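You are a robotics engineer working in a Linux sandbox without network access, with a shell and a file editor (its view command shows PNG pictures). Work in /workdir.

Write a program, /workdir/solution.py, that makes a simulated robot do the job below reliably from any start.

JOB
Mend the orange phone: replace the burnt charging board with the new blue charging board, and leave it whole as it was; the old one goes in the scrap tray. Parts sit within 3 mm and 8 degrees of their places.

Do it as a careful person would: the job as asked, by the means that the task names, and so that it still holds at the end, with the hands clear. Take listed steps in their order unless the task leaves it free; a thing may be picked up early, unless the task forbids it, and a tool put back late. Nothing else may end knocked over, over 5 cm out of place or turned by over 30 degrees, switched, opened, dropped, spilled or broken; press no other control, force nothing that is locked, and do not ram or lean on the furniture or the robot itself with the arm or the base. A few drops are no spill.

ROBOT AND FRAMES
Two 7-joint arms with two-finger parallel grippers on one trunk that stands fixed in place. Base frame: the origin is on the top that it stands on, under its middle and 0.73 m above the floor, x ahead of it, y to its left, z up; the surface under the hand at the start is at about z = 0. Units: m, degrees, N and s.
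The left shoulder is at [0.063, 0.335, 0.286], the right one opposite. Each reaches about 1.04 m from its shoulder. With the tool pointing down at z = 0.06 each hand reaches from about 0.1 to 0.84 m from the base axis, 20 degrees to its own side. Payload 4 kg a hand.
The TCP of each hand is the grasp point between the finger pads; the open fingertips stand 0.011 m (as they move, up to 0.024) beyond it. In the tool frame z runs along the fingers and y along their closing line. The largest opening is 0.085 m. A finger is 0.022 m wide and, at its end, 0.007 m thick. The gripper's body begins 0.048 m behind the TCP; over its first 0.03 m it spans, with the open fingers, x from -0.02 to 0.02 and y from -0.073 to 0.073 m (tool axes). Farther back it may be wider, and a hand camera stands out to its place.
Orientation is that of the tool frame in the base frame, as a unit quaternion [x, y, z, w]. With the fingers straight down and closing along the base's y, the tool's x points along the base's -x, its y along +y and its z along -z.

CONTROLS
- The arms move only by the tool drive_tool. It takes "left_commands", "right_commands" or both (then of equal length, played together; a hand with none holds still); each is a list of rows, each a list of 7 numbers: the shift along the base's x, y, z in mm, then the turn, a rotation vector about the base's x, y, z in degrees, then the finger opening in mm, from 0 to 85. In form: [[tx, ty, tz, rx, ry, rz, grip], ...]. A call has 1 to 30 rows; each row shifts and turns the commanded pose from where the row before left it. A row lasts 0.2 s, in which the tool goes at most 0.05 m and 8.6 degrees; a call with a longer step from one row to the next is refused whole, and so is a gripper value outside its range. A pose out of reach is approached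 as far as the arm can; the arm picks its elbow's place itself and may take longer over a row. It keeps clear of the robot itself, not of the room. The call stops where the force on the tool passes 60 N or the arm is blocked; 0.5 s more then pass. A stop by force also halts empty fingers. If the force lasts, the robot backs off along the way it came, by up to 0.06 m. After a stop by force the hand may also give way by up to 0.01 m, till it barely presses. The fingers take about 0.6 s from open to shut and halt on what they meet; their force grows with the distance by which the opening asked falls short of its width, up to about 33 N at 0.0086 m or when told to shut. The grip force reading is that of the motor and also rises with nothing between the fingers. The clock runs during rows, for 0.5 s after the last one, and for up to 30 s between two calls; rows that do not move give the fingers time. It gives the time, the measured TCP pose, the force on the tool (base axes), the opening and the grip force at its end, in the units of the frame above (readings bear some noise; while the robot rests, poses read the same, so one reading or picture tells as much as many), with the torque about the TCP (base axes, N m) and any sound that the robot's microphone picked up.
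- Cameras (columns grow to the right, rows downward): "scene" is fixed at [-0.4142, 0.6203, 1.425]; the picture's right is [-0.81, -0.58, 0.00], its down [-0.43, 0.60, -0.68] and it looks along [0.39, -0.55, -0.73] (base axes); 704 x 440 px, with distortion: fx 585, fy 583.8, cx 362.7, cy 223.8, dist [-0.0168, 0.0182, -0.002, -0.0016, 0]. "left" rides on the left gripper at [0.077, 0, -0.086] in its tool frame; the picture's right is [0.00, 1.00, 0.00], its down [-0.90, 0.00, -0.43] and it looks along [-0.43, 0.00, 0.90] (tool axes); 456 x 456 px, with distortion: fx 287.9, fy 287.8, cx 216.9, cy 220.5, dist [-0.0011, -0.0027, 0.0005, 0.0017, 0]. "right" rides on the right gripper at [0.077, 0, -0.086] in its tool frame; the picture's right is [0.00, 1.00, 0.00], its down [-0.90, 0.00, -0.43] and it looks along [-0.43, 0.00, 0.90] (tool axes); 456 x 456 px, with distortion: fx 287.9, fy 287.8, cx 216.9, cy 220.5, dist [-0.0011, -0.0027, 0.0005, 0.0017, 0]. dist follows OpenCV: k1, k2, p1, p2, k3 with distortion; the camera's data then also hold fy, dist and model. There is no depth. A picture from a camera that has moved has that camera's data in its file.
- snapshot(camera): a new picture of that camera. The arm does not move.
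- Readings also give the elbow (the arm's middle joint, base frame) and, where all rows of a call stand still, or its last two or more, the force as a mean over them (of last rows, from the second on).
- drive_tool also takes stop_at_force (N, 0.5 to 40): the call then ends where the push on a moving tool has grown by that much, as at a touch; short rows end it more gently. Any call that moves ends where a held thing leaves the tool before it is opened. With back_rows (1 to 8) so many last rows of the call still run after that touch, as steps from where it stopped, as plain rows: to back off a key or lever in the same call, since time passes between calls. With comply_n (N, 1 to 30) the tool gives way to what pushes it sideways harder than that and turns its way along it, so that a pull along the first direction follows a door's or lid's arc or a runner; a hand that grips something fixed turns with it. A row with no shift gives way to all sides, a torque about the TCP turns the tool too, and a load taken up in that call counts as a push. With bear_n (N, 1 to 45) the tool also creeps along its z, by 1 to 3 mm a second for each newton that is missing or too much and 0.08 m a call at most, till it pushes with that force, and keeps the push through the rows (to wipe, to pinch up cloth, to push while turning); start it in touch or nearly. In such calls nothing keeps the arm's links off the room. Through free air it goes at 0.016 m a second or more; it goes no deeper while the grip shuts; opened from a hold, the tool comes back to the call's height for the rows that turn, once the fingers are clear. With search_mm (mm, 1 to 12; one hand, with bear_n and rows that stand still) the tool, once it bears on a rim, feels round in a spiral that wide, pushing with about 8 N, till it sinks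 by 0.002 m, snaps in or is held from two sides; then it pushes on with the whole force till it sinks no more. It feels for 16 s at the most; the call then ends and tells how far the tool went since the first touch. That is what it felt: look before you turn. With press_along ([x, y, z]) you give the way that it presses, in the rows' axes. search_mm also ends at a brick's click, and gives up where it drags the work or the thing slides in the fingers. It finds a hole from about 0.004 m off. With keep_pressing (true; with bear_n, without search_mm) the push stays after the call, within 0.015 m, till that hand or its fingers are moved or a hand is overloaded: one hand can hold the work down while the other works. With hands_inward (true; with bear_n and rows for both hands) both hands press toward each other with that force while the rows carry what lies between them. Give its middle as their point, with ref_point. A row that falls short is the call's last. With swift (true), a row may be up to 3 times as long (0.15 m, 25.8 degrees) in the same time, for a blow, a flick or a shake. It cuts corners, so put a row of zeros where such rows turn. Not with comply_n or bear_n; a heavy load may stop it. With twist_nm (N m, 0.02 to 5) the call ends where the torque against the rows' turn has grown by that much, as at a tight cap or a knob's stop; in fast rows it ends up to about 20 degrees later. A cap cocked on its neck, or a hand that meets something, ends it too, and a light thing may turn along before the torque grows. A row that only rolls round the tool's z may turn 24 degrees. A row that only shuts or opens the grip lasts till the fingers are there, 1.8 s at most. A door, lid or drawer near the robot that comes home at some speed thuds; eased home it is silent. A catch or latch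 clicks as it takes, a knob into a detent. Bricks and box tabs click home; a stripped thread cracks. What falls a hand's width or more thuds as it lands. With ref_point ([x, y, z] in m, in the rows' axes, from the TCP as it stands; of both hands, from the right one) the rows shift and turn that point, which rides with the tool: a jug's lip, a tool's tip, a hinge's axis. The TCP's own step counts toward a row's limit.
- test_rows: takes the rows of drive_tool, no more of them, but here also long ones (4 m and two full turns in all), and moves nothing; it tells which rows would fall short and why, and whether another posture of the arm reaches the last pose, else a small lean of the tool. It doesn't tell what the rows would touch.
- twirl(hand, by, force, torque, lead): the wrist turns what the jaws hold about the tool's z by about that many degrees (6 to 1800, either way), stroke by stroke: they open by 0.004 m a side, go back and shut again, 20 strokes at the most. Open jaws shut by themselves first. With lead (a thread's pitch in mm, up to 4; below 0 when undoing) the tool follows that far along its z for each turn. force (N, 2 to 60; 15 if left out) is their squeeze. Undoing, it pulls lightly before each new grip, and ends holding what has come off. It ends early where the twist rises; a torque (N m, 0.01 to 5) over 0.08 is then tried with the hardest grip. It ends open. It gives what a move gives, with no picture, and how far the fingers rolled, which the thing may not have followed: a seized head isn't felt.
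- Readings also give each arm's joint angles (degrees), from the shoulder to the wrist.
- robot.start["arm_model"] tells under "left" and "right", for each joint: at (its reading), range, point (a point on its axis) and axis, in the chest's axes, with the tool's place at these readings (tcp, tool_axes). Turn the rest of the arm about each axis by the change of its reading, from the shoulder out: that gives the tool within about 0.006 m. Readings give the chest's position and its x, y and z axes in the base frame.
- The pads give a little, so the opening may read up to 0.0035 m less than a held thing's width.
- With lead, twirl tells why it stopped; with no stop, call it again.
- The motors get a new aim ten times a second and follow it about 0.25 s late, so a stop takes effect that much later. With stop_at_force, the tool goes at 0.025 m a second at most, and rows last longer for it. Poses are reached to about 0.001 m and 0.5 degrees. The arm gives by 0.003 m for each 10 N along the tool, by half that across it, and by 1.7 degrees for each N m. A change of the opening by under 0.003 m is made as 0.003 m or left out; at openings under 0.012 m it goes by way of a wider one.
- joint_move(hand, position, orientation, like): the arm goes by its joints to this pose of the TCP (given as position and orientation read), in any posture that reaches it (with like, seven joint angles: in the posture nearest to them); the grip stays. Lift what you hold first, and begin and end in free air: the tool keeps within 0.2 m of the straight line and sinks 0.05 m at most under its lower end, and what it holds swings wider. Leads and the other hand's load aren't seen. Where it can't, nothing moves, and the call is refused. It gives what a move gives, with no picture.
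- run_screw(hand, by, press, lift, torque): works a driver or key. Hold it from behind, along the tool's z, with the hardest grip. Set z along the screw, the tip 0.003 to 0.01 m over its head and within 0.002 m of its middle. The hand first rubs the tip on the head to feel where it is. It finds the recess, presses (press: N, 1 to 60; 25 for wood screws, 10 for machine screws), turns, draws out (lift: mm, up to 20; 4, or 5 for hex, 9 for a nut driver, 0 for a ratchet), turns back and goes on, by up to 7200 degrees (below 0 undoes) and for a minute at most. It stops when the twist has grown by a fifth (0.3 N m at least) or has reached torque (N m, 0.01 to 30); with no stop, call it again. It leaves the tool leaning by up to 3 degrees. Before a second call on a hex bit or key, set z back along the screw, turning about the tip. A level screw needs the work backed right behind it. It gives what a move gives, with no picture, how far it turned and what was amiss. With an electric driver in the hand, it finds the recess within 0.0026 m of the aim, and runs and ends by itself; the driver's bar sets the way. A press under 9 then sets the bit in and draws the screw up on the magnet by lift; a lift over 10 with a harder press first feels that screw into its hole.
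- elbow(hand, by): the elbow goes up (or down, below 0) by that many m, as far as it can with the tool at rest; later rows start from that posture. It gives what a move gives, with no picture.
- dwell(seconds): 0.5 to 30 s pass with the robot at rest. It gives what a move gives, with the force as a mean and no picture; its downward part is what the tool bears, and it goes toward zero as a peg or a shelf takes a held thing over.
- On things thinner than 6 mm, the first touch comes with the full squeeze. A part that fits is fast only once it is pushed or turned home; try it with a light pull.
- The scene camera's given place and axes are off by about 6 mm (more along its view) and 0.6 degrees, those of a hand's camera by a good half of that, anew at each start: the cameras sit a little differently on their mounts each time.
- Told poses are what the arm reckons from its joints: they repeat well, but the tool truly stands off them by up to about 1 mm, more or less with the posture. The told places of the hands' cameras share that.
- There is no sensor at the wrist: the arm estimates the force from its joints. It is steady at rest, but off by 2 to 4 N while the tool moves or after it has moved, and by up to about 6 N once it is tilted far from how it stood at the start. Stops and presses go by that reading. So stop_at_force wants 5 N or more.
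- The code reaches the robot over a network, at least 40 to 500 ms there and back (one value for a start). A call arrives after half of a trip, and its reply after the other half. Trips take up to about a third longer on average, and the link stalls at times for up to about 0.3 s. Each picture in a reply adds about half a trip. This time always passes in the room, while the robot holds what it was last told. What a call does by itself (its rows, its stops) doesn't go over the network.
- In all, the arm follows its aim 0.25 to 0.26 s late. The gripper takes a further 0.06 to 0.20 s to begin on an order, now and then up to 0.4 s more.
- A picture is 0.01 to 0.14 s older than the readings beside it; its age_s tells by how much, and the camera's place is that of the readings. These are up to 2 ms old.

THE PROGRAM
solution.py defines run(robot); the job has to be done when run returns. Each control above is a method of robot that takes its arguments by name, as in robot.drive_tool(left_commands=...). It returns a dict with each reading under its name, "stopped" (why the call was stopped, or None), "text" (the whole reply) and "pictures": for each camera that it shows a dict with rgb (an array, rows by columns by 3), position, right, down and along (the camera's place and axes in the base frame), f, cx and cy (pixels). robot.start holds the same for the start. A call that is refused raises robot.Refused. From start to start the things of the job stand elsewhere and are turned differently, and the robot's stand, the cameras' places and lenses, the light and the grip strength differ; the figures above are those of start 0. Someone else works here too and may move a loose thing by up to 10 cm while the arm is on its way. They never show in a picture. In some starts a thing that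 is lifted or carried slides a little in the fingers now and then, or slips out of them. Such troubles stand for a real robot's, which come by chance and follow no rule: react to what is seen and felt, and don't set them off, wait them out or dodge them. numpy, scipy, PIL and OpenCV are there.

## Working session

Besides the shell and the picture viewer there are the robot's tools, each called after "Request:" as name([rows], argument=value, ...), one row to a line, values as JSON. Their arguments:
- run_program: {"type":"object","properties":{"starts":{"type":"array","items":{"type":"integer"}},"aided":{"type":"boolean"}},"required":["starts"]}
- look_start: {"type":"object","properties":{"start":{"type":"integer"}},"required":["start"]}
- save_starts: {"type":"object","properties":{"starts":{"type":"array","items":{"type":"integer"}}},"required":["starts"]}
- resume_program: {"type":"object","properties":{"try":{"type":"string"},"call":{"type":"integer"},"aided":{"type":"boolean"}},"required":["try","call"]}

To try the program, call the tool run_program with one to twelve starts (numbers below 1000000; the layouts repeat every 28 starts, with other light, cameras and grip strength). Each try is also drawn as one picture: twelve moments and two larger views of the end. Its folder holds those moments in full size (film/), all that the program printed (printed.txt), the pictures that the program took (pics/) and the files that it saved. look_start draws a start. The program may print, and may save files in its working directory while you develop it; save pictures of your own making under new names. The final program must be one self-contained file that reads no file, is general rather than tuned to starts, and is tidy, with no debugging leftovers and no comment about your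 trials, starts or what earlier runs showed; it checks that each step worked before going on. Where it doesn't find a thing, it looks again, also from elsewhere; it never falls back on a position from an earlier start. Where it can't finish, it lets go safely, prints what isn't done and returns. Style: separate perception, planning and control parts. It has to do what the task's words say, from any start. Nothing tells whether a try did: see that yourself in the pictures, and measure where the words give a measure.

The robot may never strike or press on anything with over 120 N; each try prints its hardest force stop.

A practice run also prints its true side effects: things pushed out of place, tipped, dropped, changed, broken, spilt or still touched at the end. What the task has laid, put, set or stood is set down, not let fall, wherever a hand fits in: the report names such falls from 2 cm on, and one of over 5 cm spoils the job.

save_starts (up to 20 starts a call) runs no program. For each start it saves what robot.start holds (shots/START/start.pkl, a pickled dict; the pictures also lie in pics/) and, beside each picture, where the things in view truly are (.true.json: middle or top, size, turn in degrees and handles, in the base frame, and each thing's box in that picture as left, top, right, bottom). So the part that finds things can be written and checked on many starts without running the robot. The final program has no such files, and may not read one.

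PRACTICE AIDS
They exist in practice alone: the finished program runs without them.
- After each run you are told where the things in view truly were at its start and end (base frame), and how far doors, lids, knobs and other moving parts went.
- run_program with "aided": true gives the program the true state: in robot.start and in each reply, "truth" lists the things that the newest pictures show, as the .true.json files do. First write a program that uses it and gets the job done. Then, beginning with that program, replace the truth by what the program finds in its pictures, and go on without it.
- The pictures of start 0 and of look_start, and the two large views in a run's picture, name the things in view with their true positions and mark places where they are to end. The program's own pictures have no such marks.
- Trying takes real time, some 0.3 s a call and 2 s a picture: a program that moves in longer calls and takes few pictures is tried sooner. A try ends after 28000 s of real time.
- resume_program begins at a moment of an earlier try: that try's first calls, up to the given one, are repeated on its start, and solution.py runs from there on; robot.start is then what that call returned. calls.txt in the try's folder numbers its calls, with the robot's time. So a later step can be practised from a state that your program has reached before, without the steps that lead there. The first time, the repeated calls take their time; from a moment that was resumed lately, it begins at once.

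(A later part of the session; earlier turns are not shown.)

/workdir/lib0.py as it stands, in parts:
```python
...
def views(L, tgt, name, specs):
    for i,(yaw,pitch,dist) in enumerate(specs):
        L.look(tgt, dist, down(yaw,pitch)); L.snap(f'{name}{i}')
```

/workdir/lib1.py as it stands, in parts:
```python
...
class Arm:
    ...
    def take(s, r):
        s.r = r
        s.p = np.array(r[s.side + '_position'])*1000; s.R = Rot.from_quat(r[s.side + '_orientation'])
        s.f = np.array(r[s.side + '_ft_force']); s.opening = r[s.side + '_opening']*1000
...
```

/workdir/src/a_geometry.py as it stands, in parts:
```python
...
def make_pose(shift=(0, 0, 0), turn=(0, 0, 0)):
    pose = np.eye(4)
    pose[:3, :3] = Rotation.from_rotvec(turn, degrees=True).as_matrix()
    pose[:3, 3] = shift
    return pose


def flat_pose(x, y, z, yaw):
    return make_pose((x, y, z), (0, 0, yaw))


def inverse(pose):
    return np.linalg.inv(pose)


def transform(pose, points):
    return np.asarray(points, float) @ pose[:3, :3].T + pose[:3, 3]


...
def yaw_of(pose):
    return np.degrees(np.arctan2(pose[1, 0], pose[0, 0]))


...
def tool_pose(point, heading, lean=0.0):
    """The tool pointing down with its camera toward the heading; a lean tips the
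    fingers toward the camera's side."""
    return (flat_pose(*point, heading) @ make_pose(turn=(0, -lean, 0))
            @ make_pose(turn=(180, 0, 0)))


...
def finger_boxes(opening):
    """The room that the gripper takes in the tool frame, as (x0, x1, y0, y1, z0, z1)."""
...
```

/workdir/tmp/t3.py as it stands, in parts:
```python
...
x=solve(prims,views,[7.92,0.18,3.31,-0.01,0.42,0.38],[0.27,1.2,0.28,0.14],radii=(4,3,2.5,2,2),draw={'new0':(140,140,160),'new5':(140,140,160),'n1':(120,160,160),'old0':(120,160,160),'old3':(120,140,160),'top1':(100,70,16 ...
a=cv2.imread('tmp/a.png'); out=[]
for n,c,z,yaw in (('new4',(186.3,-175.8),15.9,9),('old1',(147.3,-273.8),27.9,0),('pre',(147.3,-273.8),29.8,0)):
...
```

```bash
cd /workdir; python - <<'EOF'
s=open('src/a_geometry.py').read()
s=s.replace('''    """The tool pointing down with its camera toward the heading; a lean tips the
    fingers toward the camera's side."""
    return (flat_pose(*point, heading) @ make_pose(turn=(0, -lean, 0))''','''    """The tool pointing down with its camera toward the heading, and leaning that way."""
    return (flat_pose(*point, heading) @ make_pose(turn=(0, lean, 0))''')
open('src/a_geometry.py','w').write(s)
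EOF
cat > src/b_shapes.py <<'EOF'
# ----------------------------------------------------------------------------
# Perception: what the things look like
# ----------------------------------------------------------------------------

# The way in which the colour changes on entering an outline.
ANY, WARMER, BLUER, DARKER, LIGHTER = range(5)
CONTRASTS = np.array([(0, 0, 0), (0.7, 0, -0.7), (-0.7, 0, 0.7), (-0.58,) * 3, (0.58,) * 3])

# Ranges of log(red / green), log(green / blue) and brightness against the picture's median.
COLOURS = {
    "orange": ((0.5, 1.2), (0.5, 1.4), (0.35, 3.0)),
    "yellow": ((0.0, 0.5), (0.6, 2.5), (0.6, 4.0)),
    "blue": ((-1.2, -0.08), (-1.0, -0.2), (0.15, 2.2)),
    "dark": ((-0.15, 0.3), (-0.2, 0.25), (0.0, 0.95)),
    "grey": ((-0.15, 0.25), (-0.2, 0.2), (0.4, 5.0)),
    "white": ((-0.15, 0.25), (-0.15, 0.2), (0.95, 5.0)),
    "brown": ((0.1, 0.6), (0.15, 0.8), (0.1, 1.5)),
}


def outline(x0, x1, y0, y1, top, contrast, foot=None, corner=1.5, sides="xXyY", pitch=2.5):
    """Samples on the sides of a level rectangle, as rows of x, y, z, outward normal, foot, contrast.

    Where a side faces the camera, the thing's silhouette runs at the height of its foot.
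    A foot of NaN leaves such sides out. Sides x and y are the low ones, X and Y the high ones.
    """
    def spread(low, high):
        return np.linspace(low + corner, high - corner, max(3, int((high - low) / pitch)))

    foot = top if foot is None else foot
    rows = {"x": [(x0, y, top, -1, 0) for y in spread(y0, y1)],
            "X": [(x1, y, top, 1, 0) for y in spread(y0, y1)],
            "y": [(x, y0, top, 0, -1) for x in spread(x0, x1)],
            "Y": [(x, y1, top, 0, 1) for x in spread(x0, x1)]}
    return [(*row, foot, contrast) for side in sides for row in rows[side]]


def circle(x, y, z, radius, contrast, count=12):
    angles = np.arange(count) * 2 * np.pi / count
    return [(x + radius * c, y + radius * s, z, c, s, z, contrast)
            for c, s in zip(np.cos(angles), np.sin(angles))]


def patch(colour, x0, x1, y0, y1, z):
    """Samples of a level rectangle of one colour."""
    def spread(low, high):
        return np.linspace(low, high, int(np.clip((high - low) / 3, 2, 8)))

    return colour, np.array([(x, y, z) for x in spread(x0, x1) for y in spread(y0, y1)])


class Shape:
    """A thing in its own frame, whose origin lies on its underside.

    The face is the height of its most telling level; the boxes are the room it takes.
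    """

    def __init__(self, name, face, edges, patches, boxes):
        self.name, self.face, self.patches = name, face, patches
        self.edges, self.boxes = np.array(edges, float), np.array(boxes, float)
        self.low, self.high = self.boxes[:, ::2].min(axis=0), self.boxes[:, 1::2].max(axis=0)


NAN = float("nan")

JIG_EDGES = (outline(-92, 92, -45, 45, 9.8, BLUER, foot=0, corner=7, pitch=5)
             + outline(63, 75.7, -15.3, 15.3, 22.3, LIGHTER, foot=NAN, sides="yY"))
JIG_PATCHES = [patch("blue", -85, 85, 35, 41, 10), patch("blue", -85, 85, -41, -35, 10),
               patch("blue", 82, 88, -30, 30, 10)]
JIG_BOXES = [(-92, 92, -45, 45, 0, 9.8), (-75.7, 75.7, -15.3, 15.3, 0, 22.3),
             (-63, 63, -28, 28, 0, 26)]


def cover_edges(z):
    return (outline(-52, 27.6, -21.9, 21.9, z + 16, DARKER, corner=5)
            + circle(50.5, -13, z + 16, 6.5, DARKER)
            + outline(-63, 63, -28, 28, z + 15.5, WARMER, foot=NAN, corner=7, pitch=4))


def cover_patches(z):
    return [patch("dark", -48, 24, -18, 18, z + 16), patch("orange", 32, 60, -3, 24, z + 16),
            patch("orange", -60, -55, -22, 22, z + 16), patch("orange", -50, 26, 24, 26, z + 16),
            patch("orange", -50, 26, -26, -24, z + 16)]


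COVER = Shape("back cover", 16, cover_edges(0), cover_patches(0), [(-63, 63, -28, 28, 0, 16)])

CLOSED_PHONE = Shape("phone", 42, JIG_EDGES + cover_edges(26), JIG_PATCHES + cover_patches(26),
                     JIG_BOXES + [(-63, 63, -28, 28, 26, 42)])

OPEN_PHONE = Shape(
    "open phone", 26,
    JIG_EDGES + outline(46.9, 56.7, -1.9, 19.9, 32.4, LIGHTER, foot=NAN)
    + outline(31.7, 39.9, -14.1, 14.1, 26.3, DARKER)
    + outline(-15.5, 44, -19, 19, 26.1, LIGHTER, sides="x"),
    JIG_PATCHES,
    JIG_BOXES + [(-60, 60, 23, 25, 26, 29.5), (-60, 60, -25, -23, 26, 29.5),
                 (45, 60, -23, 23, 26, 29.5), (46.9, 56.7, -1.9, 19.9, 26, 32.4)])

BATTERY = Shape(
    "battery", 10,
    outline(13.4, 26.4, -19, 19, 10, WARMER)
    + outline(-30, 30, -21, 21, 9.8, LIGHTER, foot=NAN, corner=3),
    [patch("yellow", 14.5, 16.5, -17, 17, 10), patch("yellow", 24, 25.5, -17, 17, 10),
     patch("white", -27, 10, -19, -16, 10), patch("white", -27, 10, 16, 19, 10),
     patch("white", -27, 10, -12, 12, 10)],
    [(-30, 30, -21, 21, 0, 10)])

SPEAKER = Shape(
    "speaker module", 12.3,
    outline(-8.8, 3.5, -13.2, 13.2, 12.3, DARKER)
    + outline(-25.5, 13.4, -21, 21, 12.3, ANY, foot=NAN, corner=3)
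    + outline(14, 25.6, -12.2, 12.2, 0.6, WARMER, sides="XyY"),
    [patch("grey", -23, -11, -18, 18, 12.3), patch("grey", 6, 11, -18, 18, 12.3),
     patch("grey", -8, 3, 15.5, 19, 12.3), patch("grey", -8, 3, -19, -15.5, 12.3),
     patch("orange", 18, 24, -10, 10, 0.6)],
    [(-7, 13.4, -21, 21, 0, 12.3), (-25.5, -7, -21, 21, 10, 12.3), (13.4, 25.6, -12.2, 12.2, 0, 0.6)])


def board_shape(name, colour, contrast):
    return Shape(
        name, 1.6,
        outline(-9.5, 9.5, -22, 22, 1.6, contrast, foot=0, corner=2, pitch=1.5)
        + outline(-9.35, 4.5, -3.3, 9.5, 8.6, LIGHTER, foot=NAN, pitch=1.5),
        [patch(colour, 3, 8, 12, 20.5, 1.6), patch(colour, -8, -3, 12, 20.5, 1.6),
         patch(colour, 3, 8, -20.5, -15.5, 1.6), patch(colour, -8, -3, -20.5, -15.5, 1.6),
         patch("grey" if colour == "blue" else colour, -7.5, 2.5, -1.5, 7.5, 8.6)],
        [(-9.5, 9.5, -22, 22, 0, 1.6), (-9.35, 4.5, -3.3, 9.5, 0, 8.6), (-10, -4, -13, -5, 0, 4.5)])


NEW_BOARD = board_shape("new charging board", "blue", BLUER)
BURNT_BOARD = board_shape("burnt charging board", "brown", DARKER)

TRAY = Shape(
    "scrap tray", 18,
    outline(-50, 50, -40, 40, 18, ANY, corner=10, pitch=4),
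    [patch("grey", x, x + 28, y, y + 20, 15) for x in (-33, 5) for y in (-24, 4)],
    [(-50, 50, -40, 40, 0, 18)])


EOF
cat > src/c_vision.py <<'EOF'
# ----------------------------------------------------------------------------
# Perception: finding and measuring things in pictures
# ----------------------------------------------------------------------------

Solid = namedtuple("Solid", "pose boxes")
Sighting = namedtuple("Sighting", "pose score seen")

# How far a fit may leave its first guess: shifts and turns along and about the thing's own axes.
LYING_FLAT = (6, 6, 0.5, 0.3, 0.3, 6)
LYING_ANYHOW = (6, 6, 4, 8, 8, 6)


class Mount:
    """How a camera truly sits, against its told place."""

    def __init__(self):
        self.error = np.eye(4)


class View:
    """A picture with its camera, and the solids that stand in front of everything in it."""

    def __init__(self, picture, mount, hiders=()):
        self.mount, self.hiders = mount, list(hiders)
        self.image = cv2.GaussianBlur(picture["rgb"].astype(np.float32), (0, 0), 0.6)
        self.brightness = np.median(self.image.mean(axis=2))
        self.size = np.array(self.image.shape[1::-1])
        self.focal = np.array([picture["f"], picture.get("fy", picture["f"])])
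        self.centre = np.array([picture["cx"], picture["cy"]])
        self.distortion = picture.get("dist", (0,) * 5)
        axes = np.array([picture["right"], picture["down"], picture["along"]], float).T
        turn = Rotation.from_matrix(axes).as_rotvec(degrees=True)
        self.told = make_pose(1000 * np.array(picture["position"]), turn)

    @property
    def camera(self):
        return self.told @ self.mount.error

    def project(self, points):
        camera = self.camera
        local = (points - camera[:3, 3]) @ camera[:3, :3]
        depth = np.maximum(local[..., 2], 1e-3)
        x, y = np.clip(local[..., 0] / depth, -2, 2), np.clip(local[..., 1] / depth, -2, 2)
        k1, k2, p1, p2, k3 = self.distortion
        r2 = np.minimum(x * x + y * y, 2)
        radial = 1 + r2 * (k1 + r2 * (k2 + r2 * k3))
        bent = np.stack([x * radial + 2 * p1 * x * y + p2 * (r2 + 2 * x * x),
                         y * radial + 2 * p2 * x * y + p1 * (r2 + 2 * y * y)], axis=-1)
        return bent * self.focal + self.centre

    def sample(self, pixels):
        """The colours at a two-dimensional array of pixels."""
        return cv2.remap(self.image, pixels.astype(np.float32), None, cv2.INTER_LINEAR,
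                         borderMode=cv2.BORDER_REPLICATE)

    def shows(self, points, hiders=(), own=None):
        """Which points lie in the picture with nothing in front of them."""
        pixels = self.project(points)
        shown = np.all((pixels > 4) & (pixels < self.size - 5), axis=-1)
        solids = [(solid, 0.6) for solid in (*self.hiders, *hiders)] + ([(own, -0.3)] if own else [])
        for solid, margin in solids:
            back = inverse(solid.pose)
            start = transform(back, points)
            with np.errstate(divide="ignore", invalid="ignore"):
                pace = 1 / (transform(back, self.camera[:3, 3]) - start)
                for box in np.asarray(solid.boxes):
                    a, b = (box[::2] - margin - start) * pace, (box[1::2] + margin - start) * pace
                    enter, leave = np.minimum(a, b).max(axis=-1), np.maximum(a, b).min(axis=-1)
                    shown &= ~((enter < leave) & (leave > 0) & (enter < 1))
        return shown

    def likeness(self, colour, rgb):
        """How well each of these pixel values fits a named colour, from 0 to 1."""
        log = np.log(rgb + 6)
        values = (log[..., 0] - log[..., 1], log[..., 1] - log[..., 2],
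                  rgb.mean(axis=-1) / self.brightness)
        fit = 1
        for value, (low, high) in zip(values, COLOURS[colour]):
            fit = fit * np.clip(1 + np.minimum(value - low, high - value) / 0.08, 0, 1)
        return fit


class EdgeMatch:
    """The edges that one view shows near a shape's outlines, within a reach in pixels."""

    STEP = 0.25

    def __init__(self, view, shape, pose, reach, hiders):
        self.view = view
        points, normals = shape.edges[:, :3].copy(), np.pad(shape.edges[:, 3:5], ((0, 0), (0, 1)))
        sight = transform(inverse(pose), view.camera[:3, 3]) - points
        facing = (sight * normals).sum(axis=1) / np.linalg.norm(sight, axis=1)
        foot = shape.edges[:, 5]
        points[:, 2] = np.where((facing > 0) & ~np.isnan(foot), foot, points[:, 2])
        keep = ~(np.isnan(foot) & (facing > 0.02))
        self.expected = keep.sum()
        keep &= view.shows(transform(pose, points), hiders, Solid(pose, shape.boxes))
        self.index, self.points = np.flatnonzero(keep), points[keep]
        self.found = np.zeros(len(self.points), bool)
        self.normals = self.targets = np.zeros((len(self.points), 2))
        if keep.any():
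            self._search(pose, normals[keep], shape.edges[keep, 6].astype(int), reach)

    def _search(self, pose, normals, contrasts, reach):
        pixels = self.view.project(transform(pose, self.points))
        along = self.view.project(transform(pose, self.points + np.cross((0, 0, 0.1), normals))) - pixels
        along /= np.linalg.norm(along, axis=1, keepdims=True) + 1e-9
        self.normals = along[:, ::-1] * (-1, 1)
        offsets = np.arange(-reach - 1, reach + 1.01, self.STEP)
        line = pixels[:, None] + self.normals[:, None] * offsets[:, None]
        profile = sum(self.view.sample(line + side * along[:, None]) for side in (-1, 0, 1)) / 3
        change = (profile[:, :-6] - profile[:, 6:]) / (self.view.brightness / 100)
        strength = np.where((contrasts == ANY)[:, None], np.linalg.norm(change, axis=2),
                            np.einsum("nkc,nc->nk", change, CONTRASTS[contrasts]))
        before, middle, after = strength[:, :-2], strength[:, 1:-1], strength[:, 2:]
        offsets = offsets[4:-4]
        peaks = np.where((middle >= before) & (middle > after) & (middle > 3.5), middle, 0)
        merit = np.sqrt(peaks) * np.exp(-0.5 * (offsets / reach) ** 2)
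        best = np.arange(len(merit)), merit.argmax(axis=1)
        bend = np.minimum(before[best] - 2 * middle[best] + after[best], -1e-6)
        offset = offsets[best[1]] + self.STEP * np.clip((before[best] - after[best]) / bend / 2, -1, 1)
        self.targets = pixels + self.normals * offset[:, None]
        self.found = merit[best] > 0

    def misses(self, pose):
        """How many pixels the shape's outlines lie off the edges found."""
        away = self.view.project(transform(pose, self.points)) - self.targets
        return (away * self.normals).sum(axis=1)[self.found]


def assess(shape, pose, views, hiders=()):
    """A sighting: how well outlines and colours agree with the views, and what share is in sight."""
    matches = [EdgeMatch(view, shape, pose, 2, hiders) for view in views]
    visible = sum(len(match.points) for match in matches)
    agreeing = sum(np.exp(-0.5 * match.misses(pose) ** 2).sum() for match in matches)
    colours = []
    for view in views:
        for colour, points in shape.patches:
            points = transform(pose, points)
            points = points[view.shows(points, hiders, Solid(pose, shape.boxes) if shape is not TRAY else None)]
            if len(points) > 1:
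                colours.append(view.likeness(colour, view.sample(view.project(points)[None])).mean())
    score = agreeing / max(visible, 20) * np.mean(colours) if colours else 0.0
    return Sighting(pose, score, visible / max(1, sum(match.expected for match in matches)))


def fit(shape, guess, views, leeway, hiders=(), reaches=(6, 4, 2.5, 2), mount_leeway=None):
    """Move a shape from a guessed pose onto its edges in the views.

    With a mount leeway the camera's mount is corrected along with it.
    """
    mount = views[0].mount
    spread = np.array([*leeway, *(mount_leeway or ())], float)

    def place(values):
        step = values * spread
        if mount_leeway:
            mount.error = make_pose(step[6:9], step[9:])
        return guess @ make_pose(step[:3], step[3:6])

    values = np.zeros(len(spread))
    for reach in reaches:
        matches = [EdgeMatch(view, shape, place(values), reach, hiders) for view in views]
        slack = 0.25 * reach

        def residuals(trial):
            pose = place(trial)
            misses = np.concatenate([match.misses(pose) for match in matches]) / slack
            return np.concatenate([misses / (1 + misses ** 2) ** 0.25, 1.5 * trial])

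        values = least_squares(residuals, values, max_nfev=6, diff_step=None).x
    return assess(shape, place(values), views, hiders)


class TopView:
    """A view redrawn as seen from straight above, true for things at one height."""

    def __init__(self, view, centre, half, height, cell):
        steps = np.arange(-half, half, cell)
        self.x, self.y, self.cell = centre[0] + steps, centre[1] + steps, cell
        points = np.stack(np.broadcast_arrays(self.x[:, None], self.y, height), axis=-1)
        self.rgb = view.sample(view.project(points))
        self.shown = view.shows(points)

    def edge_field(self):
        """Edges as complex numbers of twice their normal's angle, and of size up to 1."""
        image = cv2.GaussianBlur(np.log(self.rgb + 20), (0, 0), 0.8)
        slope = np.gradient(image, axis=0) + 1j * np.gradient(image, axis=1)
        field = (slope ** 2).sum(axis=2)
        field = field / (np.abs(field) + 0.03 ** 2) * self.shown
        return sum(unit * cv2.GaussianBlur(part.astype(np.float32), (0, 0), 1.0)
                   for unit, part in ((1, field.real), (1j, field.imag)))


def candidates(shape, view, centre, half, base, count=6):
    """Rough poses at which a shape might lie level on a base height, the likeliest first."""
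    length = (shape.high - shape.low).max()
    cell = 1.0 if length < 70 else 2.0
    top = TopView(view, centre, half + length / 2, base + shape.face, cell)
    edges = shape.edges[np.abs(shape.edges[:, 2] - shape.face) < 4]
    patches = [(colour, points) for colour, points in shape.patches if abs(points[0, 2] - shape.face) < 4]
    field = top.edge_field()
    colour_maps = {colour: view.likeness(colour, top.rgb) * top.shown for colour, _ in patches}

    def gather(values, points, rows, columns, weights=1):
        i = np.clip(rows[:, None] + np.rint(points.real / cell).astype(int), 0, len(top.x) - 1)
        j = np.clip(columns[:, None] + np.rint(points.imag / cell).astype(int), 0, len(top.y) - 1)
        return (values[i, j] * weights).mean(axis=1).real

    window = (int(length / 2 / cell) | 1,) * 2
    promising = cv2.blur(sum(colour_maps.values()).astype(np.float32), window) > 0.15
    rows, columns = np.nonzero(promising)
    best, best_yaw = np.zeros(promising.shape, np.float32), np.zeros(promising.shape)
    normals = edges[:, 3] + 1j * edges[:, 4]
    for yaw in range(0, 360, 5):
        turn = np.exp(1j * np.radians(yaw))
        colours = np.mean([gather(colour_maps[colour], turn * (points[::3, 0] + 1j * points[::3, 1]),
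                                  rows, columns) for colour, points in patches], axis=0)
        i, j, colours = rows[colours > 0.4], columns[colours > 0.4], colours[colours > 0.4]
        score = colours * gather(field, turn * (edges[:, 0] + 1j * edges[:, 1]), i, j,
                                 np.conj(turn * normals) ** 2)
        better = score > best[i, j]
        best[i[better], j[better]], best_yaw[i[better], j[better]] = score[better], yaw
    peaks = np.argwhere((best == cv2.dilate(best, np.ones((9, 9)))) & (best > 0.05))
    peaks = sorted(peaks, key=lambda peak: -best[tuple(peak)])[:count]
    return [flat_pose(top.x[i], top.y[j], base, best_yaw[i, j] + flip) for i, j in peaks for flip in (0, 180)]


def search(shape, view, centre, half, base, leeway=LYING_FLAT):
    """The best sighting of a shape within a square about a centre, or None."""
    sightings = [fit(shape, pose, [view], leeway, reaches=(4, 2.5, 2))
                 for pose in candidates(shape, view, centre, half, base)]
    return max(sightings, key=lambda s: s.score * min(1, s.seen / 0.7), default=None)


EOF
cat > tmp/dev.py <<'EOF'
import sys,glob,pickle,time,os
os.chdir('/workdir')
for f in sorted(glob.glob('src/[a-e]_*.py')): exec(compile(open(f).read(),f,'exec'))
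np.set_printoptions(precision=2,suppress=True,linewidth=170)
def load(f,mount,opening=None):
    d=pickle.load(open(f,'rb'))
    if isinstance(d,dict):
        v=View(d['pic'],mount,[Solid(d['tool'],finger_boxes(d['opening']))]); v.tool=d['tool']; v.truth=d.get('truth'); v.rgb=d['pic']['rgb']; v.d=d
    else:
        pic,tp,tq,truth=d
        T=make_pose(np.array(tp)*1000,Rotation.from_quat(tq).as_rotvec(degrees=True))
        v=View(pic,mount,[Solid(T,finger_boxes(85 if opening is None else opening))]); v.tool=T; v.truth=truth; v.rgb=pic['rgb']
    v.name=f; return v
def pp(T): return np.r_[T[:3,3],Rotation.from_matrix(T[:3,:3]).as_euler('ZYX',degrees=True)]
def truth(v,key):
    for t in v.truth or []:
        if key in t['name'] and 'centre' in t: return np.r_[np.array(t['centre'])*1000,t['yaw']]
def draw(v,items,S=2,crop=None,hiders=(),mask=False):
    im=cv2.resize(np.ascontiguousarray(v.rgb[...,::-1]),None,fx=S,fy=S,interpolation=cv2.INTER_CUBIC)
    if mask:
        for s in v.hiders:
            for b in s.boxes:
                P=np.array([(x,y,z) for x in b[:2] for y in b[2:4] for z in b[4:]])
                u=((v.project(transform(s.pose,P))+.5)*S).astype(np.int32); cv2.polylines(im,[cv2.convexHull(u)],True,(255,255,0),1)
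    for shape,pose in items:
        m=EdgeMatch(v,shape,pose,2,hiders); u=v.project(transform(pose,m.points)); r=np.full(len(u),9.); r[m.found]=abs(m.misses(pose))
        for a,e in zip(u,r): cv2.circle(im,tuple(np.round((a+.5)*S-.5).astype(int).tolist()),1,(0,255,0) if e<0.7 else (0,255,255) if e<3 else (255,0,255),-1)
    if crop is not None:
        x,y,h=crop; x=int(np.clip(x,h,v.size[0]-h)); y=int(np.clip(y,h,v.size[1]-h)); im=im[int((y-h)*S):int((y+h)*S),int((x-h)*S):int((x+h)*S)].copy()
    cv2.putText(im,'/'.join(v.name.split('/')[-2:])[-38:-4],(3,14),0,0.45,(0,255,255),1)
    return im
def sheet(ims,cols,out='tmp/a.png'):
    h=max(i.shape[0] for i in ims); w=max(i.shape[1] for i in ims)
    ims=[cv2.copyMakeBorder(i,0,h-i.shape[0],0,w-i.shape[1],0) for i in ims]
    while len(ims)%cols: ims.append(np.zeros_like(ims[0]))
    cv2.imwrite(out,np.vstack([np.hstack(ims[i:i+cols]) for i in range(0,len(ims),cols)]))
def mh(m): return np.r_[m.error[:3,3],Rotation.from_matrix(m.error[:3,:3]).as_rotvec(degrees=True)]
EOF
cat > tmp/t1.py <<'EOF'
exec(open('/workdir/tmp/dev.py').read())
ims=[]
for s in (0,3,5,7,12,16):
    m=Mount(); D=f'runs/012_start{s}/'
    o=load(D+'over.pkl',m); t=time.time()
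    g=search(CLOSED_PHONE,o,(200,-150),250,0,LYING_ANYHOW); print(s,'over',pp(g.pose),round(g.score,2),round(g.seen,2),round(time.time()-t,1))
    vs=[load(D+f'c{i}.pkl',m) for i in range(5)]
    t=time.time()
    g=fit(CLOSED_PHONE,flat_pose(*g.pose[:2,3],0,yaw_of(g.pose)),vs,(10,10,.2,.1,.1,3),reaches=(20,14,8,5,3,2,2),mount_leeway=(5,5,5,.6,.6,.6))
    print('  cal',pp(g.pose),round(g.score,2),round(g.seen,2),'h',mh(m),round(time.time()-t,1))
    for v in vs+[o]:
        k=fit(CLOSED_PHONE,g.pose,[v],(2,2,2,.1,.1,1)); print('     ',v.name[-8:],pp(inverse(g.pose)@k.pose),round(k.score,2))
    it=[(CLOSED_PHONE,g.pose)]
    for sh,base,key in ((NEW_BOARD,14,'new blue'),(TRAY,0,'scrap tray')):
        t=time.time(); k=search(sh,o,(200,-150),200,base); print('  ',sh.name,pp(k.pose),round(k.score,2),round(k.seen,2),truth(o,key),round(time.time()-t,1)); it.append((sh,k.pose))
    if s in (0,7,16): ims+=[draw(o,it,1.4,mask=True),draw(vs[1],it,1.4),draw(vs[4],it,1.4)]
sheet(ims,3)
EOF
python tmp/t1.py
```

```text
0 over [ 195.87 -275.93   -1.3     0.41   -0.1    -1.7 ] 0.87 0.94 0.6
  cal [ 195.95 -274.55    0.01    0.05    0.11    0.03] 0.91 0.95 h [ 0.06 -0.18 -0.78  0.05 -0.02  0.13] 0.3
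      0/c0.pkl [ 0.17  0.05  0.18 -0.    0.03  0.01] 0.88
      0/c1.pkl [-0.07  0.11 -0.19  0.07  0.05  0.06] 0.97
      0/c2.pkl [-0.04 -0.19 -0.27 -0.04 -0.02 -0.07] 0.96
      0/c3.pkl [ 0.04 -0.02 -0.03 -0.02  0.04  0.  ] 0.9
      0/c4.pkl [-0.03 -0.02  0.15 -0.   -0.01 -0.  ] 0.85
      over.pkl [ 0.11 -0.77 -1.05 -0.03 -0.03 -0.09] 0.83
   new charging board [ 240.47 -236.53   13.95   89.92    0.02    0.  ] 0.3 0.87 [ 195. -141.   18. -105.] 0.7
   scrap tray [  93.79 -176.19   -0.57   85.21   -0.02   -0.45] 0.66 1.0 [  91. -177.    9.  -93.] 1.1
3 over [ 196.33 -277.31    5.27   -0.08   -0.14   -1.66] 0.91 0.93 0.6
  cal [ 196.71 -276.45   -0.      0.06    0.09    0.06] 0.91 0.93 h [ 0.84 -2.28  5.57 -0.21 -0.   -0.36] 0.3
      3/c0.pkl [ 0.04  0.01 -0.14 -0.01  0.05  0.01] 0.91
      3/c1.pkl [-0.18 -0.15  0.05  0.07 -0.08  0.07] 0.97
      3/c2.pkl [ 0.07 -0.38 -0.32 -0.03  0.08 -0.14] 0.94
      3/c3.pkl [ 0.06  0.08  0.01 -0.07  0.02  0.  ] 0.92
      3/c4.pkl [ 0.06  0.07  0.24 -0.01 -0.03  0.02] 0.86
      over.pkl [ 0.34 -0.79 -0.58  0.04 -0.01 -0.11] 0.88
   new charging board [ 161.96 -239.07   13.94   90.32    0.02    0.  ] 0.32 0.86 [ 280. -169.   18.  -72.] 0.8
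   scrap tray [ 107.42 -168.33   -0.88  143.69    0.26   -0.34] 0.77 1.0 [ 105. -167.    9.  -36.] 1.5
5 over [ 200.   -282.45    4.3    -0.04   -0.24   -1.6 ] 0.81 0.96 0.5
  cal [ 195.59 -275.08   -0.      0.05    0.14    0.04] 0.95 0.93 h [-4.23  2.63  5.12 -0.21 -0.26 -0.37] 0.3
      5/c0.pkl [ 0.12 -0.03  0.1  -0.01  0.05  0.01] 0.94
      5/c1.pkl [-0.05  0.02  0.01  0.07  0.02  0.07] 0.97
      5/c2.pkl [-0.01 -0.24 -0.34 -0.03  0.03 -0.09] 0.96
      5/c3.pkl [-0.05  0.03 -0.1  -0.02  0.06 -0.  ] 0.98
      5/c4.pkl [-0.08  0.03  0.05 -0.   -0.02  0.01] 0.95
      over.pkl [ 0.35 -0.6  -0.91 -0.07 -0.02 -0.07] 0.85
   new charging board [ 269.28 -134.69   13.95  -30.06    0.01   -0.01] 0.79 0.95 [ 268. -135.   18. -120.] 0.7
   scrap tray [ 135.08 -166.11   -0.44  104.06    0.     -0.12] 0.99 1.0 [ 134. -166.    9.  104.] 0.9
7 over [ 195.52 -275.93   -4.67   -0.1     0.03   -1.48] 0.87 0.94 0.7
  cal [ 196.83 -275.49   -0.01    0.06    0.1    -0.02] 0.88 0.95 h [-0.42 -1.09 -4.35 -0.06  0.25 -0.2 ] 0.3
      7/c0.pkl [ 0.2   0.04  0.15  0.    0.02 -0.01] 0.96
      7/c1.pkl [-0.19  0.13 -0.31  0.1  -0.    0.07] 0.88
      7/c2.pkl [-0.01 -0.18 -0.02 -0.06 -0.   -0.09] 0.96
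      7/c3.pkl [ 0.08 -0.02 -0.34 -0.03  0.06 -0.01] 0.78
      7/c4.pkl [-0.02 -0.    0.04 -0.01  0.02 -0.01] 0.89
      over.pkl [ 0.62 -0.84 -0.37 -0.07 -0.01 -0.13] 0.82
   new charging board [ 198.98 -181.69   13.85    5.15    0.02    0.  ] 0.92 0.85 [ 197. -181.   18.  -84.] 1.0
   scrap tray [186.21 -85.83  -0.07  -7.94   0.02  -0.05] 0.99 1.0 [184. -85.   9.  -8.] 2.0
12 over [ 196.12 -278.68    7.07   -0.11    0.12   -1.66] 0.86 0.92 0.6
  cal [ 194.74 -274.54    0.01    0.08    0.04   -0.03] 0.94 0.93 h [-3.08  1.38  7.66  0.24  0.11 -0.3 ] 0.3
      2/c0.pkl [ 0.24  0.05  0.1  -0.01  0.02  0.  ] 0.94
      2/c1.pkl [-0.17  0.1  -0.12  0.08  0.02  0.05] 0.97
      2/c2.pkl [-0.07 -0.18 -0.14 -0.01 -0.   -0.07] 0.96
      2/c3.pkl [-0.1  -0.03 -0.18 -0.02  0.05 -0.  ] 0.97
      2/c4.pkl [ 0.07 -0.02  0.06  0.   -0.07 -0.01] 0.92
      over.pkl [ 0.81 -0.75 -0.33 -0.11 -0.03 -0.12] 0.83
   new charging board [ 207.5  -167.32   13.91  -19.08    0.03   -0.01] 0.94 0.85 [ 207. -168.   18. -109.] 0.7
   scrap tray [ 318.59 -196.56   -0.9   -62.55    0.18   -0.17] 0.72 1.0 [ 320. -196.    9.  -63.] 0.7
16 over [ 196.38 -276.99    0.67   -0.4    -0.02   -1.34] 0.89 0.93 0.6
  cal [ 195.58 -275.8     0.01   -0.3     0.1    -0.01] 0.92 0.93 h [-0.79  1.88  1.56  0.16  0.1  -0.19] 0.3
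      6/c0.pkl [ 0.23  0.06  0.12 -0.01  0.02 -0.  ] 0.93
      6/c1.pkl [-0.1   0.01  0.21  0.1   0.07  0.06] 0.97
      6/c2.pkl [-0.09 -0.22 -0.34 -0.04 -0.02 -0.05] 0.97
      6/c3.pkl [ 0.08 -0.02  0.02 -0.02  0.05  0.  ] 0.93
      6/c4.pkl [-0.01 -0.03 -0.03  0.   -0.03 -0.01] 0.87
      over.pkl [-0.04 -0.44 -0.82 -0.02 -0.04 -0.1 ] 0.86
   new charging board [ 380.16 -120.88   13.87   35.97    0.09   -0.01] 0.43 0.95 [ 276. -170.   18.  -67.] 0.9
   scrap tray [266.46 -66.11  -0.5   89.62   0.11   0.02] 0.99 1.0 [265. -65.   9. -90.] 1.9
```

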